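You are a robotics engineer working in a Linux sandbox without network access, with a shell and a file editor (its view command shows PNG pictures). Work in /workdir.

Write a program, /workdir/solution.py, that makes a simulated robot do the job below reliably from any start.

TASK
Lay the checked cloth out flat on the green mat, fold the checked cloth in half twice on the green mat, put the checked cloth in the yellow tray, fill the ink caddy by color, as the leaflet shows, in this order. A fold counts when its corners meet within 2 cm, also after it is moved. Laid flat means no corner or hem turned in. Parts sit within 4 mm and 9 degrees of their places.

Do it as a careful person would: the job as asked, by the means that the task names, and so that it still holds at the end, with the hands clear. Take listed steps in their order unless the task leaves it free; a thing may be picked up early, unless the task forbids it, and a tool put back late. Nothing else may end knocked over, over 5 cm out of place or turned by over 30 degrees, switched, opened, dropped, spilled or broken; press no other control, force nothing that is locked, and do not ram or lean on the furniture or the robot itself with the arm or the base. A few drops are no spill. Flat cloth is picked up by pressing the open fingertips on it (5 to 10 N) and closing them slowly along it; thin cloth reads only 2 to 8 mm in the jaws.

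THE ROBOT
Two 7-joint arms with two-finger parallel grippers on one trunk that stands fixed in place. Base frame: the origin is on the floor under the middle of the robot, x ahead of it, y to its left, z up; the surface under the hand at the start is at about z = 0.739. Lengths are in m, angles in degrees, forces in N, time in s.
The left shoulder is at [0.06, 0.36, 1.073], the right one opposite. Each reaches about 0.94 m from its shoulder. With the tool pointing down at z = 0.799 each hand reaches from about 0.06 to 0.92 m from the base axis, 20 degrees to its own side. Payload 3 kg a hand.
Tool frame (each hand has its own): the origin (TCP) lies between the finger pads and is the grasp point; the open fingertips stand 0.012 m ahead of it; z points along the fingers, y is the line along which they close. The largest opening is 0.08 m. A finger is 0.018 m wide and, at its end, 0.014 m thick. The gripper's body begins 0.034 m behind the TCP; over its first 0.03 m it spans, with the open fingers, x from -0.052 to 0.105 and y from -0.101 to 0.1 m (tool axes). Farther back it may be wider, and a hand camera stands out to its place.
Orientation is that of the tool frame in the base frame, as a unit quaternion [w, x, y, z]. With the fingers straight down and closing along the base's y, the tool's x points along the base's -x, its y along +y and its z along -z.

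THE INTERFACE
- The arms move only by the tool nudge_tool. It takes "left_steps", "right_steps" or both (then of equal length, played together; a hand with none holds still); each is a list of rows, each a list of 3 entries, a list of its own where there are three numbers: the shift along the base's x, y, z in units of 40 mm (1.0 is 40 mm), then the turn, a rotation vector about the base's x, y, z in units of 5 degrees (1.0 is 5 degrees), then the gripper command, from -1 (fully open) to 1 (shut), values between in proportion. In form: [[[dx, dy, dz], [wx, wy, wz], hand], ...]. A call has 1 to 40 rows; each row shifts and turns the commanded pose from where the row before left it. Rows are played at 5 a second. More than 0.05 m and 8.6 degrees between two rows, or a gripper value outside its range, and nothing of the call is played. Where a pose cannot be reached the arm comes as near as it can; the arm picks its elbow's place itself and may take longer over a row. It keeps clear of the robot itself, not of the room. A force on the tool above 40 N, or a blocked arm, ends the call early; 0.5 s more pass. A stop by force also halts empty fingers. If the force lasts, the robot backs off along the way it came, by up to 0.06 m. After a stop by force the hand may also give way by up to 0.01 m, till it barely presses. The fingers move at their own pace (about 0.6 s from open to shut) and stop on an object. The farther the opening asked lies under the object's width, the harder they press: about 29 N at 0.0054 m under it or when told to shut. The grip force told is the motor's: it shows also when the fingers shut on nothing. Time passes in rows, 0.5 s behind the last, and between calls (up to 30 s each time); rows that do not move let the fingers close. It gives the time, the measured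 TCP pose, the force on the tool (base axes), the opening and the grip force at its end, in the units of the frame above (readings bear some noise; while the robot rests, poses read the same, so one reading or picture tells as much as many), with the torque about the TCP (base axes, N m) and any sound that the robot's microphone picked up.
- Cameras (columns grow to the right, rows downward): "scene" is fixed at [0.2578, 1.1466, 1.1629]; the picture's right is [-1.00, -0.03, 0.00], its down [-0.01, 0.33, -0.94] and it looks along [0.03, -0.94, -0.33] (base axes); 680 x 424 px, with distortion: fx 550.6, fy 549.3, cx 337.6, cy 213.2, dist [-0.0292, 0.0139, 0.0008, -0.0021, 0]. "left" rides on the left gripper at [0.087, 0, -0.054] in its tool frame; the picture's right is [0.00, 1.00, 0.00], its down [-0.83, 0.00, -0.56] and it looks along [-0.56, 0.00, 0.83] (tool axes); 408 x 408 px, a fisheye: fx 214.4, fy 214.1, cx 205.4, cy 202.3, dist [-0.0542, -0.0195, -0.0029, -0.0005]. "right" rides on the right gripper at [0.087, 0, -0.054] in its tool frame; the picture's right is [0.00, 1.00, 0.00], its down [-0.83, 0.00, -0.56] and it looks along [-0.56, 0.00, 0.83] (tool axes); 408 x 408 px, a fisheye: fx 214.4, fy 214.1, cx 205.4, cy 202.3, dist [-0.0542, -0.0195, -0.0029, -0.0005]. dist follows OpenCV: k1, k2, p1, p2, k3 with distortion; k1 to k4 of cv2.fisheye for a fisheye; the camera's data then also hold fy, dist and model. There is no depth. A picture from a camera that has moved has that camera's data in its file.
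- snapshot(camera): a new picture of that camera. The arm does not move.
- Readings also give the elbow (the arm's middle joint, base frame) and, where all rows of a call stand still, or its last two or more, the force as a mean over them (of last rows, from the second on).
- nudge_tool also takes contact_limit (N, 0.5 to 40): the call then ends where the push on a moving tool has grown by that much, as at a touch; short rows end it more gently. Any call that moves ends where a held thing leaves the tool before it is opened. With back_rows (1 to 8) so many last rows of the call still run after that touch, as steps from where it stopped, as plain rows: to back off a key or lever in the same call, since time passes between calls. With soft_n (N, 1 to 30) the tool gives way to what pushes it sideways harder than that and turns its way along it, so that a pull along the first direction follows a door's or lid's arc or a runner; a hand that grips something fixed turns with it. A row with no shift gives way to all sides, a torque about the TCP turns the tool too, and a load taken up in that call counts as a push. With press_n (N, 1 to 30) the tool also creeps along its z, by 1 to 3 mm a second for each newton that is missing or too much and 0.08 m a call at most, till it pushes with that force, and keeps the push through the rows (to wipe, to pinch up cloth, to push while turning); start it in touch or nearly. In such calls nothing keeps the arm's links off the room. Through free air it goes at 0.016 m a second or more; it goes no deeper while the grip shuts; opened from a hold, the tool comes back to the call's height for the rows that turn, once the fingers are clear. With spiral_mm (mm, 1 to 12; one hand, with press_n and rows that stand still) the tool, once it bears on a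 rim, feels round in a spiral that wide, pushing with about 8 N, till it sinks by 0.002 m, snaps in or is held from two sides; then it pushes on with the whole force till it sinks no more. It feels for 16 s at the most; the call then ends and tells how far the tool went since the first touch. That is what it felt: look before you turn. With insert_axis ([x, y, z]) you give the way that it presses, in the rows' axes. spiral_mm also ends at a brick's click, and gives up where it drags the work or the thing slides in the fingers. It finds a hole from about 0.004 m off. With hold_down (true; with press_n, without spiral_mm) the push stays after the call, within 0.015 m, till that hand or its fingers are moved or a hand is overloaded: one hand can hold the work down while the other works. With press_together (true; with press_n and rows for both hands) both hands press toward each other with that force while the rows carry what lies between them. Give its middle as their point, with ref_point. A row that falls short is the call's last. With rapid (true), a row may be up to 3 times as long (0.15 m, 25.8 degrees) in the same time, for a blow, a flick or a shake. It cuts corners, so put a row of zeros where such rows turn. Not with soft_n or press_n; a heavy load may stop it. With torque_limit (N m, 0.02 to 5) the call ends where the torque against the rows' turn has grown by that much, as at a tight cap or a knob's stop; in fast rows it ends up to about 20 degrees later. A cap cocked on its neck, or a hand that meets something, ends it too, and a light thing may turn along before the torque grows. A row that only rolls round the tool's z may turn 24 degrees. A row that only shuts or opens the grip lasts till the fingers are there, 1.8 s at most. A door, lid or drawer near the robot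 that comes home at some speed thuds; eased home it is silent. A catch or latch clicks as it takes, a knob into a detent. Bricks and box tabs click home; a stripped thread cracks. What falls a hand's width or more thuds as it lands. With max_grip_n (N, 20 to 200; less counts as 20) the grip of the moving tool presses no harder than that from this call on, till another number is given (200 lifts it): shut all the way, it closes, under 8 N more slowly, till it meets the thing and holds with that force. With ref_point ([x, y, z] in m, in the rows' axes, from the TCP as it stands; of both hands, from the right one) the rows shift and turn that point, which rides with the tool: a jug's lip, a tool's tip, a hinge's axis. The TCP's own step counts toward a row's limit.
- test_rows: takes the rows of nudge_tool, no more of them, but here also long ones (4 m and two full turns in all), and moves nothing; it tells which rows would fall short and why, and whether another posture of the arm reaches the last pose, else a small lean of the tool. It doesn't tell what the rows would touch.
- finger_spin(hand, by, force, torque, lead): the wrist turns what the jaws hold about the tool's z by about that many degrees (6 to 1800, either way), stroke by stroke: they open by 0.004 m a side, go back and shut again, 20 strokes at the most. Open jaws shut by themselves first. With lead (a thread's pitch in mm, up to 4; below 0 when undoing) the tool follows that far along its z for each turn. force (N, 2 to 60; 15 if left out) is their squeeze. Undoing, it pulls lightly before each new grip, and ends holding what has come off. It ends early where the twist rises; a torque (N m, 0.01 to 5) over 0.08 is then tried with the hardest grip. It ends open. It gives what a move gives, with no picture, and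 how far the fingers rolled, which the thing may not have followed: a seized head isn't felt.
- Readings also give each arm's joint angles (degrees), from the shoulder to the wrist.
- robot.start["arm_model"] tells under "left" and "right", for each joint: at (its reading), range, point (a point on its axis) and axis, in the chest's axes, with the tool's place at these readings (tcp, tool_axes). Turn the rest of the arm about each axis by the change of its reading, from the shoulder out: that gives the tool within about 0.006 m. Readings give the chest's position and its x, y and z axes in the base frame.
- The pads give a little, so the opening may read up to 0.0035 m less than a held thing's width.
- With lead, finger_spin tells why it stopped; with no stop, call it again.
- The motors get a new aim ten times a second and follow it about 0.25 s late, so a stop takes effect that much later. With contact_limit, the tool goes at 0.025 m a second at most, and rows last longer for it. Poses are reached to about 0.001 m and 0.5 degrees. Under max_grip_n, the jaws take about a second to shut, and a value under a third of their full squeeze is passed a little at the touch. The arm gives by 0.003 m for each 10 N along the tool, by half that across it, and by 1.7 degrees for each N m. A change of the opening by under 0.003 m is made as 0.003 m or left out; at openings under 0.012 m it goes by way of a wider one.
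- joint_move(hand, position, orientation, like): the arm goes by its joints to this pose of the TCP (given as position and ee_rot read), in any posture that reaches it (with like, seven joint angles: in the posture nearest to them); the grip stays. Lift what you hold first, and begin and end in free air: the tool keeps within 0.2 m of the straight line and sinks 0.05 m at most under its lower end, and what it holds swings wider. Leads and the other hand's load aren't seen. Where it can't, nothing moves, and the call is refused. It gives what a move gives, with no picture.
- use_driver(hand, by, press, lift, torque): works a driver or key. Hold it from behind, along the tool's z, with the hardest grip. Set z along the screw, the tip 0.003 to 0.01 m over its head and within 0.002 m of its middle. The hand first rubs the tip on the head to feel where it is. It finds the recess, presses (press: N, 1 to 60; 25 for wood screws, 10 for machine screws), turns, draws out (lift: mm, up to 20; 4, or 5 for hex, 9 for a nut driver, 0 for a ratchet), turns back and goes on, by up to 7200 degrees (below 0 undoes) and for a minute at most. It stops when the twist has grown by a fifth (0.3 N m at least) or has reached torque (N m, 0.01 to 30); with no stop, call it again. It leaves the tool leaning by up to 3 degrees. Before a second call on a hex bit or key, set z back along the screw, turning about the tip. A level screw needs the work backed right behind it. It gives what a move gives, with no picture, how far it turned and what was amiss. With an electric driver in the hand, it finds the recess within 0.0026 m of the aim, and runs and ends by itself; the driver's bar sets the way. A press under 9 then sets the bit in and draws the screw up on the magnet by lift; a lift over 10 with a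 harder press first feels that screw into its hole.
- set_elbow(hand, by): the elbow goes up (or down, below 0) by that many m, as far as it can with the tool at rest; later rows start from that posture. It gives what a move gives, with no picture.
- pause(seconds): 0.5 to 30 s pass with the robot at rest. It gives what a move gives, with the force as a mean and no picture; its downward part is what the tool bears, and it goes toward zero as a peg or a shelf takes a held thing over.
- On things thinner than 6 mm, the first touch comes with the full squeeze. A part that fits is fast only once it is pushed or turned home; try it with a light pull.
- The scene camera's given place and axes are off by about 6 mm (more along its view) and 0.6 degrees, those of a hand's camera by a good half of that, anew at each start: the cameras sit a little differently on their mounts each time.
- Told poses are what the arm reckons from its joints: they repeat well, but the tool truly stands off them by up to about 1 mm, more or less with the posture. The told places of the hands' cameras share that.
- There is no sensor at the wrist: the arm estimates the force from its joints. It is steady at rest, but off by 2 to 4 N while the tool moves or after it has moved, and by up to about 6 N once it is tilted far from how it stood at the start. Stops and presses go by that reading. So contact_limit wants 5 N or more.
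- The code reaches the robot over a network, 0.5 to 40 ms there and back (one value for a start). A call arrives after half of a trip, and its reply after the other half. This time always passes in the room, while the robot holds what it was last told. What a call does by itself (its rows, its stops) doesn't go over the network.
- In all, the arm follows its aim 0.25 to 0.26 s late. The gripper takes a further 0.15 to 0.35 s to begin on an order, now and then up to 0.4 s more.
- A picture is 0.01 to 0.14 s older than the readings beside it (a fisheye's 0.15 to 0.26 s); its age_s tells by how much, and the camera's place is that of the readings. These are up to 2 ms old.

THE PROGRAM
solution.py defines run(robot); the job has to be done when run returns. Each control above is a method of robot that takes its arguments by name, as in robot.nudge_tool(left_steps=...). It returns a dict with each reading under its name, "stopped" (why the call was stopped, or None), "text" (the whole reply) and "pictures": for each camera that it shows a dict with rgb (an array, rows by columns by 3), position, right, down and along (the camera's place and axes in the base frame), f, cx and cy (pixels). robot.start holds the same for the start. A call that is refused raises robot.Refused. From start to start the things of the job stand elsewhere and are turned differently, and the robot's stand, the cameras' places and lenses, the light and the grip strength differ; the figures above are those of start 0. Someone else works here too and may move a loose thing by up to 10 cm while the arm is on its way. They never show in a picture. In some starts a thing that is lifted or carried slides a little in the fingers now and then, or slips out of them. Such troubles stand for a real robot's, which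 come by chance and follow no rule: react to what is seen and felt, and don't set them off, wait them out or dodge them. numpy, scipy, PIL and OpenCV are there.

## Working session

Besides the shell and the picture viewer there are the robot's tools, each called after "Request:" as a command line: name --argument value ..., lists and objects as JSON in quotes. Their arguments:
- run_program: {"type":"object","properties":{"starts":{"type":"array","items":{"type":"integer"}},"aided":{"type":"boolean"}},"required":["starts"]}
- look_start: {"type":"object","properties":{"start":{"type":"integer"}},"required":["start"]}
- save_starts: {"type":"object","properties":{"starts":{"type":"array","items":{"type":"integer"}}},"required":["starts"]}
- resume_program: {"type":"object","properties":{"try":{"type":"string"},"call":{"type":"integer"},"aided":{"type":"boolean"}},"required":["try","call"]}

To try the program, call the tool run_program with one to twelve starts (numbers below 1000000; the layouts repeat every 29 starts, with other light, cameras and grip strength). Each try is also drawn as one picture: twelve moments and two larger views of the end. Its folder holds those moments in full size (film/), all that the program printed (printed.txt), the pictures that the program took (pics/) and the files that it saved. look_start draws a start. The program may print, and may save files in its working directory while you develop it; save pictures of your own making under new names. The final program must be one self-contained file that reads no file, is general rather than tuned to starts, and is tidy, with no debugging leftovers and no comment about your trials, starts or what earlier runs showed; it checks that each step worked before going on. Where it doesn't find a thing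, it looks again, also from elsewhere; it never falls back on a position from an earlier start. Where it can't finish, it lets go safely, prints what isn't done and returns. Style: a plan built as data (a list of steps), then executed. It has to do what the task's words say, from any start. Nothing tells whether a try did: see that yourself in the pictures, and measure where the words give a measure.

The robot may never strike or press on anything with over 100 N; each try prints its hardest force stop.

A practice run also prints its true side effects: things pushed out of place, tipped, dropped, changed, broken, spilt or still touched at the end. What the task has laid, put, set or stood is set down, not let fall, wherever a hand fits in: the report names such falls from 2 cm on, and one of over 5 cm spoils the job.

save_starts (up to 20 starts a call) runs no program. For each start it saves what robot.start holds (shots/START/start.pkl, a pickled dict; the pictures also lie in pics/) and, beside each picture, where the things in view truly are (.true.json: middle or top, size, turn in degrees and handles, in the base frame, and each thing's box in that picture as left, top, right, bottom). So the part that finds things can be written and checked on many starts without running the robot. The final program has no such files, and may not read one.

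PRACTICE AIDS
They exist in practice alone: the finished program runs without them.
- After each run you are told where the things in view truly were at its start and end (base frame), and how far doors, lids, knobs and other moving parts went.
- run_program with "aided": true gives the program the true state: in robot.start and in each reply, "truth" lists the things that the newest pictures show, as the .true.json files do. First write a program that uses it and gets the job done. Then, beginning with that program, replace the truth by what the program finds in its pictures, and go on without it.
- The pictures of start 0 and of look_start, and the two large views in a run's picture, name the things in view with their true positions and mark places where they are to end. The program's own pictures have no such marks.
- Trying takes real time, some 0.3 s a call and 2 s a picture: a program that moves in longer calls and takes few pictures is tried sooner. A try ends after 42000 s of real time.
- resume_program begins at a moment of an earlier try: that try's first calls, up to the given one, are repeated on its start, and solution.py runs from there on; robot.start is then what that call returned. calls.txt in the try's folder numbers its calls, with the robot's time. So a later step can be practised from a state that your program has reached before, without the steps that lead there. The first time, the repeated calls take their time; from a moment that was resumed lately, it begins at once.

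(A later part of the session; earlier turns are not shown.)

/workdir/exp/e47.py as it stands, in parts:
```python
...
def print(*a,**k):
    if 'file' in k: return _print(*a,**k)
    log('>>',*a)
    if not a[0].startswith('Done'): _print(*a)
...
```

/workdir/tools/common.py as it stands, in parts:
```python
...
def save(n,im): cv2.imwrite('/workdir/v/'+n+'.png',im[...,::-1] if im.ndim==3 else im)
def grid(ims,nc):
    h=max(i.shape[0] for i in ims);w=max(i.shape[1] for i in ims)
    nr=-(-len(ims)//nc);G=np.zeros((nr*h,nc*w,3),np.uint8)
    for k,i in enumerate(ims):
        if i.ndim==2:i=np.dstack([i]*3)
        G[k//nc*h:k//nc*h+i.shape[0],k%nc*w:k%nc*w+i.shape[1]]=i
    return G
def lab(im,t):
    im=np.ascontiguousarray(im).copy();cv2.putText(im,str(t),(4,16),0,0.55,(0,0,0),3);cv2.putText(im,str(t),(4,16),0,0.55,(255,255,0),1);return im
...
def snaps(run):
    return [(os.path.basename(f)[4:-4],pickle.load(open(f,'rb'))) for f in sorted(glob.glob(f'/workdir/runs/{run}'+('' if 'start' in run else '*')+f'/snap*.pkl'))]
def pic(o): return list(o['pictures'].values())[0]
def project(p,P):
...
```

Request:
run_program --starts '[208,218,219,220,221,222,223,224,225,226,227,228]' --aided true

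```text
start 208: the program ran to its end; ended at 487 s after 324 calls; force stops 0; side effects: none; picture: runs/121_start208/film.png
truly, at the start (base frame, m): checked cloth middle [0.365, 0.325, 0.732], its own corners [[0.281, 0.491, 0.668], [0.256, 0.192, 0.665], [0.488, 0.16, 0.743], [0.519, 0.461, 0.741]], 83% lying open; green mat top [0.449, -0.013, 0.742], turned -96.0 degrees; yellow tray top [0.659, 0.288, 0.744], turned -105.0 degrees; pink ink cube middle [0.335, -0.282, 0.75], turned 35.0 degrees; pink dauber middle [0.379, -0.371, 0.766], turned 0.0 degrees; pink ink refill middle [0.405, -0.255, 0.77], turned 51.0 degrees; yellow ink cube middle [0.23, -0.397, 0.75], turned 109.0 degrees; yellow dauber middle [0.276, -0.313, 0.766], turned -92.0 degrees; yellow ink refill middle [0.304, -0.402, 0.77], turned 77.0 degrees; blue ink cube middle [0.276, -0.242, 0.75], turned -88.0 degrees; blue dauber middle [0.33, -0.348, 0.766], turned 88.0 degrees; blue ink refill middle [0.223, -0.264, 0.77], turned -114.0 degrees; ink caddy leaflet middle [0.771, -0.235, 0.873], turned -90.0 degrees; oak ink caddy middle [0.512, -0.346, 0.751], turned -96.0 degrees; yellow tray middle [0.659, 0.288, 0.754], turned -105.0 degrees
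truly, at the end (base frame, m): checked cloth middle [0.365, 0.325, 0.732], its own corners [[0.281, 0.491, 0.668], [0.256, 0.192, 0.665], [0.488, 0.16, 0.743], [0.519, 0.461, 0.741]], 83% lying open; green mat top [0.449, -0.013, 0.742], turned -96.0 degrees; yellow tray top [0.659, 0.288, 0.744], turned -105.0 degrees; pink ink cube middle [0.468, -0.287, 0.763], turned 175.0 degrees; pink dauber middle [0.52, -0.292, 0.779], turned -120.0 degrees; pink ink refill middle [0.571, -0.298, 0.783], turned 51.0 degrees; yellow ink cube middle [0.46, -0.341, 0.763], turned 174.0 degrees; yellow dauber middle [0.515, -0.346, 0.779], turned -158.0 degrees; yellow ink refill middle [0.565, -0.352, 0.783], turned -113.0 degrees; blue ink cube middle [0.456, -0.395, 0.763], turned 174.0 degrees; blue dauber middle [0.51, -0.4, 0.779], turned -62.0 degrees; blue ink refill middle [0.559, -0.405, 0.783], turned -105.0 degrees; oak ink caddy middle [0.512, -0.346, 0.751], turned -96.0 degrees; folded blue baby t-shirt middle [0.505, 0.579, 0.769]; folded blue baby t-shirt middle [0.499, 0.573, 0.749]; yellow tray middle [0.659, 0.288, 0.754], turned -105.0 degrees

start 218: the program ran to its end; ended at 582 s after 383 calls; force stops 0; side effects: none; picture: runs/121_start218/film.png
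truly, at the start (base frame, m): checked cloth middle [0.547, 0.201, 0.765], its own corners [[0.527, 0.331, 0.75], [0.519, 0.13, 0.749], [0.642, 0.207, 0.747], [0.578, 0.262, 0.747]], 26% lying open; green mat top [0.688, -0.1, 0.749], turned -86.0 degrees; yellow tray top [0.824, 0.239, 0.751], turned -95.0 degrees; pink ink cube middle [0.557, -0.442, 0.757], turned 174.0 degrees; pink dauber middle [0.677, -0.501, 0.773], turned -111.0 degrees; pink ink refill middle [0.663, -0.362, 0.777], turned -86.0 degrees; yellow ink cube middle [0.575, -0.513, 0.757], turned -66.0 degrees; yellow dauber middle [0.609, -0.378, 0.773], turned -64.0 degrees; yellow ink refill middle [0.675, -0.407, 0.777], turned -60.0 degrees; blue ink cube middle [0.546, -0.364, 0.757], turned -92.0 degrees; blue dauber middle [0.627, -0.434, 0.773], turned -62.0 degrees; blue ink refill middle [0.638, -0.322, 0.777], turned -125.0 degrees; oak ink caddy middle [0.806, -0.418, 0.758], turned -86.0 degrees
truly, at the end (base frame, m): checked cloth middle [0.547, 0.201, 0.765], its own corners [[0.527, 0.331, 0.75], [0.519, 0.13, 0.749], [0.642, 0.207, 0.747], [0.578, 0.262, 0.747]], 26% lying open; green mat top [0.688, -0.1, 0.749], turned -86.0 degrees; pink ink cube middle [0.756, -0.367, 0.77], turned -178.0 degrees; pink dauber middle [0.811, -0.366, 0.786], turned -113.0 degrees; pink ink refill middle [0.861, -0.363, 0.79], turned -77.0 degrees; yellow ink cube middle [0.757, -0.422, 0.77], turned -88.0 degrees; yellow dauber middle [0.812, -0.419, 0.786], turned -109.0 degrees; yellow ink refill middle [0.863, -0.417, 0.79], turned 54.0 degrees; blue ink cube middle [0.758, -0.475, 0.77], turned -89.0 degrees; blue dauber middle [0.815, -0.473, 0.786], turned -33.0 degrees; blue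 ink refill middle [0.863, -0.473, 0.79], turned -63.0 degrees; folded blue baby t-shirt middle [0.645, 0.493, 0.775]; folded blue baby t-shirt middle [0.64, 0.486, 0.756]
Trouble: the yellow refill is not in the fingers as it should be
Trouble: the pink cube is not in the fingers as it should be

start 219: the program ran to its end; ended at 340 s after 220 calls; force stops 0; side effects: none; picture: runs/121_start219/film.png
truly, at the start (base frame, m): checked cloth middle [0.544, 0.34, 0.742], its own corners [[0.427, 0.5, 0.698], [0.422, 0.198, 0.694], [0.685, 0.189, 0.748], [0.691, 0.487, 0.746]], 91% lying open; green mat top [0.641, 0.022, 0.747], turned -91.0 degrees; yellow tray top [0.793, 0.361, 0.749], turned -100.0 degrees; pink ink cube middle [0.46, -0.316, 0.755], turned -26.0 degrees; pink dauber middle [0.536, -0.378, 0.771], turned -89.0 degrees; pink ink refill middle [0.459, -0.262, 0.775], turned 24.0 degrees; yellow ink cube middle [0.475, -0.379, 0.755], turned -24.0 degrees; yellow dauber middle [0.6, -0.201, 0.771], turned -131.0 degrees; yellow ink refill middle [0.609, -0.274, 0.775], turned 45.0 degrees; blue ink cube middle [0.521, -0.225, 0.755], turned 1.0 degrees; blue dauber middle [0.549, -0.311, 0.771], turned -103.0 degrees; blue ink refill middle [0.595, -0.372, 0.775], turned 163.0 degrees; oak ink caddy middle [0.734, -0.304, 0.756], turned -91.0 degrees; yellow tray middle [0.793, 0.361, 0.759], turned -100.0 degrees
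truly, at the end (base frame, m): checked cloth middle [0.544, 0.34, 0.742], its own corners [[0.427, 0.5, 0.698], [0.422, 0.198, 0.694], [0.685, 0.189, 0.748], [0.691, 0.487, 0.746]], 91% lying open; green mat top [0.641, 0.022, 0.747], turned -91.0 degrees; yellow tray top [0.793, 0.361, 0.749], turned -100.0 degrees; pink ink cube middle [0.685, -0.25, 0.768], turned 0.0 degrees; pink dauber middle [0.74, -0.252, 0.784], turned -89.0 degrees; pink ink refill middle [0.789, -0.251, 0.788], turned 83.0 degrees; yellow ink cube middle [0.683, -0.303, 0.768], turned -1.0 degrees; yellow dauber middle [0.739, -0.306, 0.784], turned -86.0 degrees; yellow ink refill middle [0.788, -0.306, 0.788], turned 44.0 degrees; blue ink cube middle [0.684, -0.359, 0.768], turned -1.0 degrees; blue dauber middle [0.737, -0.358, 0.784], turned -103.0 degrees; blue ink refill middle [0.788, -0.36, 0.788], turned 116.0 degrees; folded blue baby t-shirt middle [0.644, 0.616, 0.774]; folded blue baby t-shirt middle [0.639, 0.61, 0.754]; oak ink caddy middle [0.734, -0.305, 0.756], turned -91.0 degrees

start 220: the program ran to its end; ended at 304 s after 194 calls; force stops 0; side effects: none; picture: runs/121_start220/film.png
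truly, at the start (base frame, m): checked cloth middle [0.431, 0.513, 0.731], its own corners [[0.336, 0.67, 0.669], [0.327, 0.375, 0.664], [0.568, 0.362, 0.741], [0.575, 0.66, 0.738]], 85% lying open; green mat top [0.549, 0.167, 0.739], turned -89.0 degrees; yellow tray top [0.678, 0.545, 0.741], turned -98.0 degrees; pink ink cube middle [0.389, -0.11, 0.748], turned -92.0 degrees; pink dauber middle [0.464, -0.246, 0.763], turned -101.0 degrees; pink ink refill middle [0.484, -0.053, 0.767], turned 138.0 degrees; yellow ink cube middle [0.397, -0.203, 0.748], turned -113.0 degrees; yellow dauber middle [0.534, -0.082, 0.763], turned 20.0 degrees; yellow ink refill middle [0.521, -0.184, 0.767], turned -3.0 degrees; blue ink cube middle [0.463, -0.174, 0.748], turned 164.0 degrees; blue dauber middle [0.446, -0.112, 0.763], turned 83.0 degrees; blue ink refill middle [0.518, -0.238, 0.767], turned 103.0 degrees; oak ink caddy middle [0.65, -0.157, 0.748], turned -89.0 degrees; yellow tray middle [0.678, 0.545, 0.751], turned -98.0 degrees
truly, at the end (base frame, m): checked cloth middle [0.431, 0.513, 0.731], its own corners [[0.336, 0.67, 0.669], [0.327, 0.375, 0.664], [0.568, 0.362, 0.741], [0.575, 0.66, 0.738]], 85% lying open; green mat top [0.549, 0.167, 0.739], turned -89.0 degrees; yellow tray top [0.678, 0.545, 0.741], turned -98.0 degrees; pink ink cube middle [0.595, -0.102, 0.761], turned -90.0 degrees; pink dauber middle [0.649, -0.1, 0.776], turned -100.0 degrees; pink ink refill middle [0.698, -0.099, 0.78], turned 139.0 degrees; yellow ink cube middle [0.594, -0.155, 0.761], turned -89.0 degrees; yellow dauber middle [0.65, -0.155, 0.776], turned 66.0 degrees; yellow ink refill middle [0.699, -0.153, 0.78], turned -2.0 degrees; blue ink cube middle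 [0.595, -0.21, 0.761], turned -179.0 degrees; blue dauber middle [0.652, -0.208, 0.776], turned 85.0 degrees; blue ink refill middle [0.701, -0.206, 0.78], turned -9.0 degrees; folded blue baby t-shirt middle [0.538, 0.761, 0.766]; folded blue baby t-shirt middle [0.533, 0.755, 0.747]; oak ink caddy middle [0.646, -0.154, 0.748], turned -89.0 degrees; yellow tray middle [0.678, 0.545, 0.751], turned -98.0 degrees

start 221: the program ran to its end; ended at 384 s after 238 calls; force stops 1, the hardest at 40 N; side effects: none; picture: runs/121_start221/film.png
truly, at the start (base frame, m): checked cloth middle [0.402, 0.341, 0.739], its own corners [[0.304, 0.513, 0.691], [0.287, 0.213, 0.673], [0.525, 0.173, 0.747], [0.561, 0.474, 0.745]], 86% lying open; green mat top [0.49, -0.018, 0.746], turned -94.0 degrees; yellow tray top [0.739, 0.285, 0.748], turned -105.0 degrees; pink ink cube middle [0.317, -0.32, 0.755], turned -167.0 degrees; pink dauber middle [0.365, -0.232, 0.77], turned 2.0 degrees; pink ink refill middle [0.343, -0.429, 0.774], turned 74.0 degrees; yellow ink cube middle [0.448, -0.288, 0.755], turned -172.0 degrees; yellow dauber middle [0.381, -0.31, 0.77], turned -135.0 degrees; yellow ink refill middle [0.448, -0.377, 0.774], turned -102.0 degrees; blue ink cube middle [0.3, -0.253, 0.755], turned -158.0 degrees; blue dauber middle [0.395, -0.398, 0.77], turned 164.0 degrees; blue ink refill middle [0.512, -0.458, 0.774], turned 164.0 degrees; oak ink caddy middle [0.565, -0.349, 0.755], turned -94.0 degrees; yellow tray middle [0.739, 0.285, 0.758], turned -105.0 degrees; ink caddy leaflet middle [0.804, -0.226, 0.877], turned -87.0 degrees
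truly, at the end (base frame, m): checked cloth middle [0.402, 0.341, 0.739], its own corners [[0.304, 0.513, 0.691], [0.287, 0.213, 0.673], [0.525, 0.173, 0.747], [0.561, 0.474, 0.745]], 86% lying open; green mat top [0.49, -0.018, 0.746], turned -94.0 degrees; yellow tray top [0.739, 0.285, 0.748], turned -105.0 degrees; pink ink cube middle [0.522, -0.282, 0.768], turned -97.0 degrees; pink dauber middle [0.578, -0.287, 0.783], turned 2.0 degrees; pink ink refill middle [0.628, -0.294, 0.787], turned -81.0 degrees; yellow ink cube middle [0.516, -0.335, 0.768], turned 173.0 degrees; yellow dauber middle [0.571, -0.342, 0.783], turned 151.0 degrees; yellow ink refill middle [0.621, -0.349, 0.787], turned -130.0 degrees; blue ink cube middle [0.51, -0.389, 0.768], turned -7.0 degrees; blue dauber middle [0.565, -0.395, 0.783], turned 164.0 degrees; blue ink refill middle [0.615, -0.4, 0.787], turned 71.0 degrees; folded blue baby t-shirt middle [0.525, 0.575, 0.773]; oak ink caddy middle [0.567, -0.341, 0.755], turned -97.0 degrees; folded blue baby t-shirt middle [0.519, 0.57, 0.754]

start 222: the program ran to its end; ended at 307 s after 193 calls; force stops 0; side effects: none; picture: runs/121_start222/film.png
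truly, at the start (base frame, m): checked cloth middle [0.389, 0.403, 0.744], its own corners [[0.286, 0.56, 0.686], [0.273, 0.258, 0.694], [0.532, 0.252, 0.752], [0.532, 0.555, 0.749]], 89% lying open; green mat top [0.485, 0.057, 0.75], turned -92.0 degrees; yellow tray top [0.645, 0.421, 0.752], turned -88.0 degrees; pink ink cube middle [0.439, -0.372, 0.759], turned -151.0 degrees; pink dauber middle [0.381, -0.353, 0.774], turned 102.0 degrees; pink ink refill middle [0.371, -0.181, 0.778], turned -151.0 degrees; yellow ink cube middle [0.309, -0.357, 0.759], turned 65.0 degrees; yellow dauber middle [0.334, -0.242, 0.774], turned -70.0 degrees; yellow ink refill middle [0.452, -0.316, 0.778], turned -88.0 degrees; blue ink cube middle [0.436, -0.196, 0.759], turned -20.0 degrees; blue dauber middle [0.405, -0.257, 0.774], turned 17.0 degrees; blue ink refill middle [0.323, -0.295, 0.778], turned -94.0 degrees; ink caddy leaflet middle [0.82, -0.124, 0.881], turned -91.0 degrees; oak ink caddy middle [0.571, -0.271, 0.759], turned -92.0 degrees; yellow tray middle [0.645, 0.421, 0.762], turned -88.0 degrees
truly, at the end (base frame, m): checked cloth middle [0.389, 0.403, 0.744], its own corners [[0.286, 0.56, 0.686], [0.273, 0.258, 0.694], [0.532, 0.252, 0.752], [0.532, 0.555, 0.749]], 89% lying open; green mat top [0.485, 0.057, 0.75], turned -92.0 degrees; yellow tray top [0.645, 0.421, 0.752], turned -88.0 degrees; pink ink cube middle [0.52, -0.218, 0.772], turned 178.0 degrees; pink dauber middle [0.575, -0.219, 0.787], turned -17.0 degrees; pink ink refill middle [0.625, -0.22, 0.791], turned -151.0 degrees; yellow ink cube middle [0.519, -0.271, 0.772], turned -91.0 degrees; yellow dauber middle [0.573, -0.273, 0.787], turned 36.0 degrees; yellow ink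 refill middle [0.624, -0.274, 0.791], turned 3.0 degrees; blue ink cube middle [0.518, -0.326, 0.772], turned -1.0 degrees; blue dauber middle [0.572, -0.327, 0.787], turned 18.0 degrees; blue ink refill middle [0.621, -0.329, 0.791], turned -124.0 degrees; folded blue baby t-shirt middle [0.502, 0.651, 0.777]; folded blue baby t-shirt middle [0.496, 0.645, 0.758]; oak ink caddy middle [0.569, -0.273, 0.759], turned -91.0 degrees; yellow tray middle [0.645, 0.421, 0.762], turned -88.0 degrees

start 223: the program ran to its end; ended at 350 s after 222 calls; force stops 1, the hardest at 40 N; side effects: none; picture: runs/121_start223/film.png
truly, at the start (base frame, m): checked cloth middle [0.365, -0.148, 0.772], its own corners [[0.359, -0.089, 0.749], [0.354, -0.134, 0.746], [0.391, -0.185, 0.747], [0.411, -0.096, 0.746]], 22% lying open; green mat top [0.472, -0.456, 0.747], turned -86.0 degrees; yellow tray top [0.594, -0.097, 0.749], turned -84.0 degrees; pink ink cube middle [0.315, -0.757, 0.756], turned 128.0 degrees; pink dauber middle [0.401, -0.723, 0.771], turned -113.0 degrees; pink ink refill middle [0.326, -0.813, 0.775], turned 95.0 degrees; yellow ink cube middle [0.376, -0.866, 0.756], turned -80.0 degrees; yellow dauber middle [0.467, -0.869, 0.771], turned 129.0 degrees; yellow ink refill middle [0.474, -0.804, 0.775], turned 166.0 degrees; blue ink cube middle [0.314, -0.697, 0.756], turned 89.0 degrees; blue dauber middle [0.461, -0.751, 0.771], turned -101.0 degrees; blue ink refill middle [0.33, -0.9, 0.775], turned 113.0 degrees; yellow tray middle [0.594, -0.097, 0.759], turned -84.0 degrees; folded blue baby t-shirt middle [0.429, 0.137, 0.774]; folded blue baby t-shirt middle [0.424, 0.13, 0.755]
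truly, at the end (base frame, m): checked cloth middle [0.365, -0.148, 0.772], its own corners [[0.359, -0.089, 0.749], [0.354, -0.134, 0.746], [0.391, -0.185, 0.747], [0.411, -0.096, 0.746]], 22% lying open; green mat top [0.472, -0.456, 0.747], turned -86.0 degrees; yellow tray top [0.594, -0.097, 0.749], turned -84.0 degrees; pink ink cube middle [0.534, -0.725, 0.769], turned -176.0 degrees; pink dauber middle [0.587, -0.719, 0.784], turned -114.0 degrees; pink ink refill middle [0.638, -0.717, 0.788], turned 35.0 degrees; yellow ink cube middle [0.537, -0.779, 0.769], turned -87.0 degrees; yellow dauber middle [0.591, -0.774, 0.784], turned 174.0 degrees; yellow ink refill middle [0.641, -0.771, 0.788], turned -165.0 degrees; blue ink cube middle [0.541, -0.832, 0.769], turned 94.0 degrees; blue dauber middle [0.596, -0.827, 0.784], turned -100.0 degrees; blue ink refill middle [0.646, -0.824, 0.788], turned 52.0 degrees; folded blue baby t-shirt middle [0.429, 0.137, 0.774]; folded blue baby t-shirt middle [0.424, 0.13, 0.755]; oak ink caddy middle [0.588, -0.774, 0.756], turned -86.0 degrees

start 224: the program ran to its end; ended at 430 s after 281 calls; force stops 0; side effects: none; picture: runs/121_start224/film.png
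truly, at the start (base frame, m): checked cloth middle [0.543, 0.29, 0.733], its own corners [[0.421, 0.447, 0.688], [0.453, 0.148, 0.663], [0.688, 0.141, 0.741], [0.682, 0.444, 0.739]], 86% lying open; green mat top [0.689, -0.038, 0.74], turned -84.0 degrees; yellow tray top [0.803, 0.347, 0.742], turned -79.0 degrees; pink ink cube middle [0.617, -0.372, 0.749], turned 69.0 degrees; pink dauber middle [0.617, -0.454, 0.764], turned -104.0 degrees; pink ink refill middle [0.689, -0.276, 0.768], turned 115.0 degrees; yellow ink cube middle [0.558, -0.44, 0.749], turned 121.0 degrees; yellow dauber middle [0.616, -0.315, 0.764], turned -88.0 degrees; yellow ink refill middle [0.688, -0.375, 0.768], turned -133.0 degrees; blue ink cube middle [0.547, -0.345, 0.749], turned 36.0 degrees; blue dauber middle [0.618, -0.265, 0.764], turned 33.0 degrees; blue ink refill middle [0.699, -0.437, 0.768], turned -38.0 degrees; yellow tray middle [0.803, 0.347, 0.752], turned -79.0 degrees; oak ink caddy middle [0.817, -0.351, 0.749], turned -84.0 degrees
truly, at the end (base frame, m): checked cloth middle [0.543, 0.29, 0.733], its own corners [[0.421, 0.447, 0.688], [0.453, 0.148, 0.663], [0.688, 0.141, 0.741], [0.682, 0.444, 0.739]], 86% lying open; green mat top [0.689, -0.038, 0.74], turned -84.0 degrees; yellow tray top [0.803, 0.347, 0.742], turned -79.0 degrees; pink ink cube middle [0.766, -0.301, 0.762], turned 94.0 degrees; pink dauber middle [0.821, -0.298, 0.777], turned -105.0 degrees; pink ink refill middle [0.87, -0.294, 0.781], turned -154.0 degrees; yellow ink cube middle [0.77, -0.356, 0.762], turned 96.0 degrees; yellow dauber middle [0.825, -0.351, 0.777], turned -43.0 degrees; yellow ink refill middle [0.874, -0.347, 0.781], turned 91.0 degrees; blue ink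 cube middle [0.772, -0.409, 0.766], turned 5.0 degrees; blue dauber middle [0.829, -0.406, 0.777], turned -9.0 degrees; blue ink refill middle [0.878, -0.401, 0.781], turned -124.0 degrees; folded blue baby t-shirt middle [0.625, 0.554, 0.767]; folded blue baby t-shirt middle [0.62, 0.547, 0.748]
Trouble: the blue cube is not in the fingers as it should be
Trouble: the yellow cube is not in the fingers as it should be

start 225: the program ran to its end; ended at 428 s after 256 calls; force stops 0; side effects: none; picture: runs/121_start225/film.png
truly, at the start (base frame, m): checked cloth middle [0.555, 0.382, 0.74], its own corners [[0.46, 0.546, 0.683], [0.44, 0.245, 0.683], [0.686, 0.223, 0.746], [0.701, 0.505, 0.785]], 84% lying open; green mat top [0.638, -0.007, 0.747], turned -94.0 degrees; yellow tray top [0.858, 0.319, 0.749], turned -96.0 degrees; pink ink cube middle [0.549, -0.447, 0.755], turned -91.0 degrees; pink dauber middle [0.523, -0.394, 0.771], turned -88.0 degrees; pink ink refill middle [0.522, -0.336, 0.775], turned 89.0 degrees; yellow ink cube middle [0.47, -0.362, 0.755], turned -87.0 degrees; yellow dauber middle [0.472, -0.306, 0.771], turned 57.0 degrees; yellow ink refill middle [0.589, -0.343, 0.775], turned 35.0 degrees; blue ink cube middle [0.468, -0.233, 0.755], turned 143.0 degrees; blue dauber middle [0.531, -0.281, 0.771], turned 110.0 degrees; blue ink refill middle [0.58, -0.226, 0.775], turned -64.0 degrees; oak ink caddy middle [0.711, -0.338, 0.756], turned -94.0 degrees; yellow tray middle [0.858, 0.319, 0.759], turned -96.0 degrees
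truly, at the end (base frame, m): checked cloth middle [0.555, 0.382, 0.74], its own corners [[0.46, 0.546, 0.683], [0.44, 0.245, 0.683], [0.686, 0.223, 0.746], [0.701, 0.505, 0.785]], 84% lying open; green mat top [0.638, -0.007, 0.747], turned -94.0 degrees; yellow tray top [0.858, 0.319, 0.749], turned -96.0 degrees; pink ink cube middle [0.662, -0.286, 0.768], turned -94.0 degrees; pink dauber middle [0.717, -0.289, 0.784], turned -89.0 degrees; pink ink refill middle [0.767, -0.292, 0.788], turned 134.0 degrees; yellow ink cube middle [0.657, -0.339, 0.768], turned -93.0 degrees; yellow dauber middle [0.713, -0.343, 0.784], turned 103.0 degrees; yellow ink refill middle [0.764, -0.346, 0.788], turned 36.0 degrees; blue ink cube middle [0.656, -0.392, 0.768], turned 176.0 degrees; blue dauber middle [0.71, -0.397, 0.784], turned 111.0 degrees; blue ink refill middle [0.76, -0.4, 0.788], turned -63.0 degrees; folded blue baby t-shirt middle [0.677, 0.586, 0.773]; folded blue baby t-shirt middle [0.671, 0.58, 0.754]; oak ink caddy middle [0.709, -0.343, 0.756], turned -94.0 degrees

start 226: the program ran to its end; ended at 278 s after 188 calls; force stops 0; side effects: none; picture: runs/121_start226/film.png
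truly, at the start (base frame, m): checked cloth middle [0.569, 0.365, 0.735], its own corners [[0.473, 0.538, 0.688], [0.458, 0.238, 0.665], [0.692, 0.204, 0.744], [0.729, 0.493, 0.74]], 84% lying open; green mat top [0.659, 0.004, 0.741], turned -94.0 degrees; yellow tray top [0.811, 0.343, 0.743], turned -112.0 degrees; pink ink cube middle [0.482, -0.318, 0.75], turned -151.0 degrees; pink dauber middle [0.555, -0.311, 0.765], turned -165.0 degrees; pink ink refill middle [0.604, -0.219, 0.769], turned -169.0 degrees; yellow ink cube middle [0.606, -0.389, 0.75], turned 59.0 degrees; yellow dauber middle [0.571, -0.264, 0.765], turned -89.0 degrees; yellow ink refill middle [0.615, -0.311, 0.769], turned -88.0 degrees; blue ink cube middle [0.485, -0.254, 0.75], turned -158.0 degrees; blue dauber middle [0.452, -0.39, 0.765], turned 48.0 degrees; blue ink refill middle [0.532, -0.364, 0.769], turned 153.0 degrees; oak ink caddy middle [0.735, -0.327, 0.75], turned -94.0 degrees; yellow tray middle [0.811, 0.343, 0.753], turned -112.0 degrees; folded blue baby t-shirt middle [0.691, 0.597, 0.768]; folded blue baby t-shirt middle [0.686, 0.591, 0.749]
truly, at the end (base frame, m): checked cloth middle [0.569, 0.365, 0.735], its own corners [[0.473, 0.538, 0.688], [0.458, 0.238, 0.665], [0.692, 0.204, 0.744], [0.729, 0.493, 0.74]], 84% lying open; green mat top [0.659, 0.004, 0.741], turned -94.0 degrees; yellow tray top [0.811, 0.343, 0.743], turned -112.0 degrees; pink ink cube middle [0.687, -0.269, 0.763], turned -93.0 degrees; pink dauber middle [0.743, -0.273, 0.778], turned 166.0 degrees; pink ink refill middle [0.791, -0.275, 0.782], turned -94.0 degrees; yellow ink cube middle [0.683, -0.324, 0.763], turned 87.0 degrees; yellow dauber middle [0.739, -0.327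, 0.778], turned -134.0 degrees; yellow ink refill middle [0.787, -0.33, 0.782], turned -88.0 degrees; blue ink cube middle [0.681, -0.377, 0.763], turned 177.0 degrees; blue dauber middle [0.735, -0.38, 0.778], turned 47.0 degrees; blue ink refill middle [0.785, -0.383, 0.782], turned 138.0 degrees; folded blue baby t-shirt middle [0.691, 0.597, 0.768]; folded blue baby t-shirt middle [0.686, 0.591, 0.749]; oak ink caddy middle [0.735, -0.327, 0.75], turned -93.0 degrees

start 227: the program ran to its end; ended at 293 s after 190 calls; force stops 0; side effects: none; picture: runs/121_start227/film.png
truly, at the start (base frame, m): checked cloth middle [0.474, 0.545, 0.732], its own corners [[0.362, 0.702, 0.679], [0.363, 0.402, 0.676], [0.615, 0.395, 0.736], [0.613, 0.676, 0.775]], 86% lying open; green mat top [0.578, 0.161, 0.737], turned -90.0 degrees; yellow tray top [0.745, 0.515, 0.739], turned -67.0 degrees; pink ink cube middle [0.438, -0.167, 0.745], turned 47.0 degrees; pink dauber middle [0.504, -0.212, 0.761], turned -37.0 degrees; pink ink refill middle [0.557, -0.242, 0.765], turned -138.0 degrees; yellow ink cube middle [0.428, -0.227, 0.745], turned -90.0 degrees; yellow dauber middle [0.471, -0.086, 0.761], turned -54.0 degrees; yellow ink refill middle [0.442, -0.27, 0.765], turned -177.0 degrees; blue ink cube middle [0.412, -0.095, 0.745], turned 92.0 degrees; blue dauber middle [0.528, -0.151, 0.761], turned 28.0 degrees; blue ink refill middle [0.49, -0.262, 0.765], turned 158.0 degrees; oak ink caddy middle [0.673, -0.164, 0.746], turned -90.0 degrees; ink caddy leaflet middle [0.892, -0.029, 0.868], turned -94.0 degrees; yellow tray middle [0.745, 0.515, 0.749], turned -67.0 degrees; folded blue baby t-shirt middle [0.578, 0.756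, 0.764]
truly, at the end (base frame, m): checked cloth middle [0.474, 0.545, 0.732], its own corners [[0.362, 0.702, 0.679], [0.363, 0.402, 0.676], [0.615, 0.395, 0.736], [0.613, 0.676, 0.775]], 86% lying open; green mat top [0.578, 0.161, 0.737], turned -90.0 degrees; yellow tray top [0.745, 0.515, 0.739], turned -67.0 degrees; pink ink cube middle [0.622, -0.114, 0.758], turned 1.0 degrees; pink dauber middle [0.676, -0.113, 0.774], turned -36.0 degrees; pink ink refill middle [0.726, -0.113, 0.778], turned -136.0 degrees; yellow ink cube middle [0.623, -0.168, 0.758], turned -89.0 degrees; yellow dauber middle [0.678, -0.167, 0.774], turned -8.0 degrees; yellow ink refill middle [0.727, -0.165, 0.778], turned -117.0 degrees; blue ink cube middle [0.623, -0.221, 0.758], turned 90.0 degrees; blue dauber middle [0.678, -0.221, 0.774], turned 29.0 degrees; blue ink refill middle [0.727, -0.22, 0.778], turned 144.0 degrees; folded blue baby t-shirt middle [0.578, 0.756, 0.764]; folded blue baby t-shirt middle [0.573, 0.75, 0.744]; oak ink caddy middle [0.673, -0.167, 0.746], turned -89.0 degrees

start 228: the program ran to its end; ended at 490 s after 330 calls; force stops 0; side effects: none; picture: runs/121_start228/film.png
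truly, at the start (base frame, m): checked cloth middle [0.455, 0.471, 0.741], its own corners [[0.358, 0.631, 0.682], [0.341, 0.33, 0.685], [0.593, 0.323, 0.746], [0.601, 0.614, 0.754]], 81% lying open; green mat top [0.543, 0.116, 0.745], turned -93.0 degrees; yellow tray top [0.679, 0.477, 0.747], turned -96.0 degrees; pink ink cube middle [0.466, -0.245, 0.754], turned 39.0 degrees; pink dauber middle [0.475, -0.303, 0.769], turned 162.0 degrees; pink ink refill middle [0.508, -0.152, 0.773], turned -44.0 degrees; yellow ink cube middle [0.407, -0.191, 0.754], turned -12.0 degrees; yellow dauber middle [0.457, -0.103, 0.769], turned -129.0 degrees; yellow ink refill middle [0.461, -0.165, 0.773], turned -160.0 degrees; blue ink cube middle [0.38, -0.128, 0.754], turned 27.0 degrees; blue dauber middle [0.381, -0.25, 0.769], turned 158.0 degrees; blue ink refill middle [0.578, -0.114, 0.767], turned -75.0 degrees; yellow tray middle [0.679, 0.477, 0.757], turned -96.0 degrees; oak ink caddy middle [0.621, -0.214, 0.754], turned -93.0 degrees; folded blue baby t-shirt middle [0.575, 0.71, 0.772]; folded blue baby t-shirt middle [0.569, 0.704, 0.753]
truly, at the end (base frame, m): checked cloth middle [0.455, 0.471, 0.741], its own corners [[0.358, 0.631, 0.682], [0.341, 0.33, 0.685], [0.593, 0.323, 0.746], [0.601, 0.614, 0.754]], 81% lying open; green mat top [0.543, 0.116, 0.745], turned -93.0 degrees; yellow tray top [0.679, 0.477, 0.747], turned -96.0 degrees; pink ink cube middle [0.573, -0.158, 0.767], turned -5.0 degrees; pink dauber middle [0.628, -0.163, 0.782], turned 163.0 degrees; pink ink refill middle [0.677, -0.168, 0.786], turned -60.0 degrees; yellow ink cube middle [0.569, -0.213, 0.767], turned -5.0 degrees; yellow dauber middle [0.625, -0.217,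 0.782], turned -174.0 degrees; yellow ink refill middle [0.674, -0.22, 0.786], turned 155.0 degrees; blue ink cube middle [0.565, -0.267, 0.767], turned -6.0 degrees; blue dauber middle [0.621, -0.271, 0.782], turned 157.0 degrees; blue ink refill middle [0.669, -0.275, 0.786], turned -64.0 degrees; folded blue baby t-shirt middle [0.575, 0.71, 0.772]; folded blue baby t-shirt middle [0.569, 0.704, 0.753]; oak ink caddy middle [0.62, -0.217, 0.754], turned -94.0 degrees; yellow tray middle [0.679, 0.477, 0.757], turned -96.0 degrees
Trouble: the yellow cube is no longer where it was
```

```bash
cd /workdir && grep -A45 "blue cube" runs/121_start224/log.txt | grep -v "seated.*\(refill\|dauber\)" | cut -c1-170 | head -50; grep -h '!!' runs/121_start221/log.txt runs/121_start223/log.txt | cut -c1-160; grep -c "set down" runs/121*/log.txt | tr '\n' ' '; grep -c spiral runs/121*/moves.txt | tr '\n' ' '
```

```text
259 c153 #43 blue cube True [1,0,0] 0.78 0.85 yaw 36 lean -0
   !! 269.6 travel.move.glide stopped in row 10 (right hand): the held thing left the tool; the commanded pose is now the measured one
>> Trouble: the blue cube is not in the fingers as it should be
275 c164 caddy [101,-326] 0.42
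    seated pink cube True [2,2] 0.74 cad 0.42
282 c170 caddy [101,-326] 0.42
    seated pink cube True [2,2] 0.74 cad 0.42
333 c208 caddy [102,-326] 0.40
    seated pink cube True [2,2] 0.73 cad 0.40
    seated blue cube True [1,-1] 0.58 cad 0.40
337 c212 #69 parts [0,0,0]
342 c214 #70 yellow cube True [1,0,0] 0.72 0.82 yaw 30 lean 0
   !! 352.2 travel.move.glide stopped in row 10 (right hand): the held thing left the tool; the commanded pose is now the measured one
>> Trouble: the yellow cube is not in the fingers as it should be
358 c225 caddy [101,-326] 0.43
    seated pink cube True [2,2] 0.75 cad 0.43
    seated blue cube True [1,-1] 0.55 cad 0.43
365 c231 caddy [102,-325] 0.41
    seated pink cube True [1,2] 0.77 cad 0.41
    seated blue cube True [1,-1] 0.59 cad 0.41
413 c269 caddy [102,-327] 0.40
    seated pink cube True [1,2] 0.77 cad 0.40
    seated blue cube True [1,-1] 0.63 cad 0.40
    seated yellow cube True [1,0] 0.82 cad 0.40
417 c273 #96 parts
421 c275 caddy [102,-326] 0.36
    seated pink cube True [1,1] 0.77 cad 0.36
    seated blue cube True [1,-2] 0.61 cad 0.36
    seated yellow cube True [1,-1] 0.80 cad 0.36
>> Done: fill the ink caddy by colour
>> Done: take the hands clear
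   !! 34.5 feel_mat.touch_down.glide stopped in row 8 (right hand): the force on the tool passed its limit at 40 N (the readings are from after the
   !! 199.4 fill.move.insert the right tool went since the first touch: [0.005, 0.0024, -0.0005]
   !! 368.7 fill.move.insert the right tool went since the first touch: [-0.0037, -0.0016, -0.0091] | stopped in row 3 (right hand): it san
   !! 36.1 feel_mat.touch_down.glide stopped in row 7 (right hand): the force on the tool passed its limit at 40 N (the readings are from after the
   !! 226.0 fill.move.insert the right tool went since the first touch: [-0.0035, 0.0012, -0.0091] | stopped in row 3 (right hand): it sank
   !! 269.6 fill.move.insert the right tool went since the first touch: [-0.0031, -0.0019, -0.0089] | stopped in row 3 (right hand): it san
runs/121_start208/log.txt:4 runs/121_start218/log.txt:3 runs/121_start219/log.txt:0 runs/121_start220/log.txt:0 runs/121_start221/log.txt:0 runs/121_start222/log.txt:0 runs/121_start223/log.txt:0 runs/121_start224/log.txt:0 runs/121_start225/log.txt:1 runs/121_start226/log.txt:0 runs/121_start227/log.txt:0 runs/121_start228/log.txt:1 runs/121_start208/moves.txt:1 runs/121_start218/moves.txt:1 runs/121_start219/moves.txt:0 runs/121_start220/moves.txt:2 runs/121_start221/moves.txt:2 runs/121_start222/moves.txt:1 runs/121_start223/moves.txt:2 runs/121_start224/moves.txt:1 runs/121_start225/moves.txt:5 runs/121_start226/moves.txt:0 runs/121_start227/moves.txt:3 runs/121_start228/moves.txt:3 
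```

```bash
cd /workdir && ls runs/121_start224/ | grep -E "snap0(4[3-9]|9)" | tr '\n' ' '; sed -n 76,305p src/70_parts.py; grep -h "left the tool" runs/121_start224/moves.txt | cut -c1-250; cd tools; python3 - <<'E'
from common import *
ims=[]
for n,o in snaps('121_start224'):
    if int(n[:3]) in (44,46,47,97,98,99):
        T={t['name']:t for t in o['truth']};c=T['blue ink cube'];print(n,c['centre'],c['tilt'])
        u,v=project(pic(o),np.array(T['oak ink caddy']['centre'])).astype(int)
        im=np.pad(pic(o)['rgb'],((120,120),(120,120),(0,0)))[v:v+240,u:u+240][::-1,::-1]
        ims.append(lab(cv2.resize(im,(480,480),interpolation=cv2.INTER_CUBIC),n))
save('a',grid(ims,3))
E
```

```text
snap043_r_confirm_loose.view.pkl snap044_r_insert.view.pkl snap045_r_inspect.find.pkl snap046_r_is_filled.inspect.pkl snap047_r_is_filled.inspect.pkl snap048_r_inspect.find.pkl snap049_r_take_stock.inspect.pkl snap090_r_take_stock.find_parts.pkl snap091_r_take_stock.find_parts.pkl snap092_r_take_stock.find_parts.pkl snap093_r_take_stock.find_parts.pkl snap094_r_inspect.find.pkl snap095_r_find_parts.inspect.pkl snap096_r_find_parts.inspect.pkl snap097_r_inspect.find.pkl snap098_r_is_filled.inspect.pkl snap099_r_is_filled.inspect.pkl 
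    @property
    def name(self):
        return f"{COLOURS[self.colour]} {self.kind.name}"

    @property
    def pocket(self):
        return np.array([self.kind.row, COLUMNS[self.colour]])

    @property
    def axis(self):
        return self.pose.r.apply(UP)

    @property
    def tilt(self):
        return np.degrees(np.arccos(np.clip(self.axis[2], -1, 1)))

    @property
    def upright(self):
        return self.tilt < 8

    def surface(self):
        return self.pose.p + self.pose.r.apply(self.kind.surface)


def chroma(rgb):
    """A colour's hue as a direction and its strength as a length."""
    red, green, blue = np.moveaxis(rgb, -1, 0)
    return np.stack([1.5 * (red - green), blue - green], -1) / (rgb.max(-1, keepdims=True) + 8)


def edge_field(image, faint):
    """Each pixel's edge as a vector at twice its angle, which comes near length 1 well above the faint slope."""
    down, right = np.gradient(image.astype(np.float32), axis=(0, 1))
    doubled = np.stack([(down ** 2 - right ** 2).sum(-1), 2 * (down * right).sum(-1)], -1)
    return doubled / ((down ** 2 + right ** 2).sum(-1, keepdims=True) + np.float32(faint ** 2))


def caddy_paints(local):
    """The paints of the empty caddy's top, at points in its own axes."""
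    paints = np.where((np.abs(local) < CADDY_SIZE / 2).all(-1), WOOD, WHITE)
    for colour, column in enumerate(COLUMNS):
        for row in BAR_ROWS:
            paints[(np.abs(local - [row, column]) < BAR_SIZE / 2).all(-1)] = colour
        for kind in KINDS:
            paints[kind.half_width(local - [kind.row, column]) < kind.width / 2 + 0.001] = colour
    return paints


@cache
def caddy_edges(swing):
    """The edges of the caddy's top when it is turned by swing: the crosswise ones and the lengthwise ones."""
    paints = caddy_paints(Grid(Rect(np.zeros(2), CADDY_SIZE + 0.008, -swing), FINE).xy)
    lines = edge_field(cv2.GaussianBlur((paints == WOOD) * 1.0, (0, 0), 1.5)[..., None], 0.6)
    return lines * (lines[..., :1] > 0), lines * (lines[..., :1] < 0)


def rough_caddy(table, picture):
    """The caddy's place from its pattern, and the colours that the paints have in this light; None if it isn't seen."""
    grid = Grid(Rect(picture.eye[:2], np.full(2, 0.6), table.mat.yaw), 0.003)
    rgb, seen = picture.colours(at(grid.xy, table.z + CADDY_HEIGHT))
    shades = chroma(without_cast(rgb, seen))
    shades[~seen] = 0
    best, caddy = 0.55, None
    for yaw in table.mat.yaw + np.arange(-180, 180, 3):
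        patch = Grid(Rect(np.zeros(2), np.full(2, 0.201), table.mat.yaw - yaw), grid.cell)
        match = cv2.matchTemplate(shades, chroma(USUAL_PAINTS)[caddy_paints(patch.xy)], cv2.TM_CCOEFF_NORMED)
        if match.max() > best:
            corner = np.array(np.unravel_index(match.argmax(), match.shape))
            best, caddy = match.max(), Rect(grid.world(corner + (patch.shape[0] - 1) / 2), CADDY_SIZE, yaw)
    if caddy is None:
        return None
    paints = caddy_paints(caddy.local(grid.xy))
    near = seen & (caddy.inset(grid.xy) > -0.03) & (table.mat.inset(grid.xy) < -0.005)
    samples = [rgb[grid.grown(near & (paints == paint), -0.003)] for paint in range(GREEN)]
    if min(map(len, samples)) < 20:
        return None
    palette = np.array([np.median(sample, 0) for sample in samples])
    return caddy, np.vstack([palette, USUAL_PAINTS[GREEN] * palette[WHITE] / USUAL_PAINTS[WHITE]])


class View:
    """A picture read as paints: for each pixel, how much it looks like each of them or like its surroundings."""

    def __init__(self, picture, palette):
        self.picture = picture
        balance = palette[WHITE].mean() / palette[WHITE]
        rgb = cv2.GaussianBlur(picture.rgb, (0, 0), 0.7) * balance
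        self.tones = np.log(rgb + 20)
        shades, pure = chroma(rgb), chroma(palette * balance)[:, None, None]
        strength = np.clip((shades * pure).sum(-1) / ((pure ** 2).sum(-1) + 1e-6), 0.75, 1.4)
        surroundings = chroma(cv2.medianBlur(picture.rgb.astype(np.uint8), 141) * balance)
        distances = ((shades - np.concatenate([strength[..., None] * pure, surroundings[None]])) ** 2).sum(-1)
        dark = np.clip(2.5 - 12 * rgb.max(-1) / np.percentile(rgb[picture.clear > 0], 85), 0, 1)
        *looks, self.plain = np.exp((distances.min(0) - distances) / 0.025) * (1 - dark)
        self.looks = np.array([*looks, dark], np.float32)
        self.free = self.gains = None

    def expect(self, paints, others=()):
        """Sets what each paint would explain beyond the expected ones, leaving out what other parts cover."""
        free = np.ones(self.plain.shape, np.uint8)
        for part in others:
            cv2.fillConvexPoly(free, cv2.convexHull(np.round(self.picture.pixels(part.surface())).astype(np.int32)), 0)
        self.free = cv2.erode(free, None, iterations=2) * self.picture.clear
        expected = np.take_along_axis(self.looks, np.broadcast_to(paints, free.shape)[None], 0)[0]
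        self.gains = (self.looks - np.maximum(expected, self.plain)) * self.free
        self.gains[WHITE] = 0
        return self

    def expect_bare(self, table, caddy, others=()):
        pixels = np.stack(np.indices(self.plain.shape)[::-1], -1)
        paints = caddy_paints(caddy.local(self.picture.on_level(pixels, table.z + CADDY_HEIGHT)))
        ground = self.picture.on_level(pixels, table.z)
        paints[(paints == WHITE) & (caddy.inset(ground) > 0)] = WOOD
        paints[(paints == WHITE) & (table.mat.inset(ground) > 0)] = GREEN
        return self.expect(paints, others)

    def read(self, image, points):
        return cv2.remap(image.astype(np.float32), self.picture.pixels(points).astype(np.float32), None, cv2.INTER_LINEAR)

    def blots(self, colour, z):
        """The spots of the level z where this colour shows and is not expected."""
        found = ndimage.binary_opening(self.gains[colour] > 0.4)
        count, _, stats, middles = cv2.connectedComponentsWithStats(found.astype(np.uint8))
        spots = self.picture.on_level(middles[1:][stats[1:, cv2.CC_STAT_AREA] > 40], z)
        return spots[np.linalg.norm(spots - self.picture.eye, axis=1) < 1.45 * (self.picture.eye[2] - z), :2]

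    def fit_caddy(self, caddy, z):
        """The caddy's place near the given one, and the share of its lengthwise or crosswise edges, if less, that show."""
        grid = Grid(Rect(caddy.centre, CADDY_SIZE + 0.022, caddy.yaw), FINE)
        free = self.read(self.free, at(grid.xy, z))
        edges = edge_field(self.read(self.tones, at(grid.xy, z)), 0.08) * free[..., None]
        fits = []
        for swing in np.arange(-3, 3.1, 0.5):
            shares = np.array([cv2.matchTemplate(edges, lines, cv2.TM_CCORR)
                               / (cv2.matchTemplate(free, np.linalg.norm(lines, axis=-1), cv2.TM_CCORR) + 25)
                               for lines in caddy_edges(swing)])
            both = shares.mean(0)
            peak = ndimage.center_of_mass(np.exp((both - both.max()) / 0.02))
            moved = Rect(caddy.world((peak - (np.array(both.shape) - 1) / 2) * FINE), CADDY_SIZE, caddy.yaw + swing)
            fits.append((both.max(), moved, shares.min(0).flat[both.argmax()]))
        return max(fits, key=lambda fit: fit[0])[1:]


class Window:
    """A small square of a view about a point, in which a part's drawing is tried at many places at once."""

    def __init__(self, view, centre, half, cell):
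        self.eye, self.centre, self.cell = view.picture.eye, centre, cell
        self.along = unit(centre - self.eye)
        across = unit(np.cross(self.along, view.picture.axes[:, 1]))
        self.axes = np.array([across, np.cross(self.along, across)])
        points = self.points(half)
        self.free = view.read(view.free, points)
        self.gains = [view.read(gain, points) for gain in view.gains]
        self.blur = max(0.7, np.linalg.norm(centre - self.eye) / view.picture.focal[0] / cell)
        self.edges = edge_field(view.read(view.tones, points), 0.05 / self.blur) * self.free[..., None]

    def points(self, half):
        steps = np.arange(-round(half / self.cell), round(half / self.cell) + 1) * self.cell
        return self.centre + np.stack(np.meshgrid(steps, steps, indexing="ij"), -1) @ self.axes

    def drawing(self, kind, r):
        """The paints that the part would show at the window's centre."""
        points = self.points(kind.radius + 0.003)
        rays = (points - self.eye) / np.linalg.norm(self.centre - self.eye) @ r.as_matrix()
        points = (points - self.centre) @ r.as_matrix()
        depths = np.full(points.shape[:2] + (1,), kind.radius)
        for depth in np.arange(kind.radius, -kind.radius, -self.cell):
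            depths[kind.contains(points + depth * rays)] = depth
        return kind.paint_at(points + depths * rays)

    def evidence(self, part, r, middles):
        """For each place of the part's middle: painted area borne out and in view, outline borne out and in view."""
        paints = self.drawing(part.kind, r)
        masks = {paint: (paints == paint).astype(np.float32) for paint in (OWN, WOOD, DARK, WHITE, AIR)}
        lines = edge_field(cv2.GaussianBlur(np.dstack(list(masks.values())), (0, 0), self.blur), 1 / self.blur)

        def tried(image, pattern):
            return cv2.matchTemplate(image, pattern, cv2.TM_CCORR) * self.cell ** 2

        painted = sum(tried(self.gains[part.colour if paint == OWN else paint], masks[paint]) for paint in (OWN, WOOD, DARK))
        totals = [painted, tried(self.free, masks[OWN] + masks[WOOD] + masks[DARK]),
                  tried(self.edges, lines), tried(self.free, np.linalg.norm(lines, axis=-1))]
        rays = middles - self.eye
        shifts = rays * ((self.centre - self.eye) @ self.along / (rays @ self.along))[:, None] @ self.axes.T
        index = shifts / self.cell + (len(painted) - 1) / 2
        return np.array([ndimage.map_coordinates(total, index.T, order=1, mode="nearest") for total in totals])


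@dataclass
class Match:
    """How well a pose explains the pictures: the shares of the part's paint and of its outline that they bear out."""
    pose: Pose
    paint: float
    outline: float

    @property
    def score(self):
        return 0.3 * self.paint + self.outline


def best_match(views, part, turns, xy, floor, reach, cell):
    """The best of the part's poses that rest on the floor within reach of xy, turned in one of the given ways."""
    spots = Grid(Rect(xy, np.full(2, 2 * reach), 0.0), 0.7 * cell).xy.reshape(-1, 2)
    centre = at(xy, floor + part.kind.rest_height(turns[0]))
    windows = [Window(view, centre, part.kind.radius + 1.5 * reach + 0.008, cell) for view in views]
    windows = [window for window in windows if window.free.mean() > 0.1] or windows[:1]
    matches = []
    for r in turns:
        middles = at(spots, floor + part.kind.rest_height(r))
        area, shown, outline, drawn = sum(window.evidence(part, r, middles) for window in windows)
        tries = Match(None, area / (shown + 5e-5), outline / (drawn + 5e-6))
        k = tries.score.argmax()
        matches.append(Match(Pose(middles[k], r), tries.paint[k], tries.outline[k]))
    return max(matches, key=lambda match: match.score)


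def refined(views, part, match, floor, cell):
    """The match improved by small turns of the part."""
    for step in (8.0, 4.0, 2.0):
        r = match.pose.r
        swings = [turn(UP, 0)]
        if part.kind.square or r.apply(UP)[2] < 0.99:
            swings += [turn(UP, step), turn(UP, -step)]
        if not part.kind.square and r.apply(UP)[2] < 0.99:
            swings += [turn(np.cross(UP, r.apply(UP)), angle) for angle in (step, -step)]
        if len(swings) > 1 or step == 2.0:
            match = best_match(views, part, [swing * r for swing in swings], match.pose.p[:2], floor, 0.004, cell)
    return match
269.6 312 carry.travel.move.glide {} ('right', 10, array([ 0.7752, -0.4097,  0.8282]), array([ 0.7755, -0.4097,  0.8284]), '0.4', 0.0, 30.3, [-2.0, 1.6, -0.5], [-5.4, 47.0, 1.7, 84.6, -1.2, 48.5, -7.5]) ['stopped in row 10 (right hand): the held thin
352.2 402 carry.travel.move.glide {} ('right', 10, array([ 0.7704, -0.3558,  0.8282]), array([ 0.7708, -0.3557,  0.8274]), '0.7', 0.0221, 0.0, [-1.5, 1.1, 0.3], [0.8, 46.1, -0.6, 86.3, 0.3, 48.1, -4.6]) ['stopped in row 10 (right hand): the held thin
044_r_insert.view [0.772, -0.409, 0.766] 18
046_r_is_filled.inspect [0.772, -0.409, 0.766] 18
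047_r_is_filled.inspect [0.772, -0.409, 0.766] 18
097_r_inspect.find [0.772, -0.409, 0.766] 18
098_r_is_filled.inspect [0.772, -0.409, 0.766] 18
099_r_is_filled.inspect [0.772, -0.409, 0.766] 18
```

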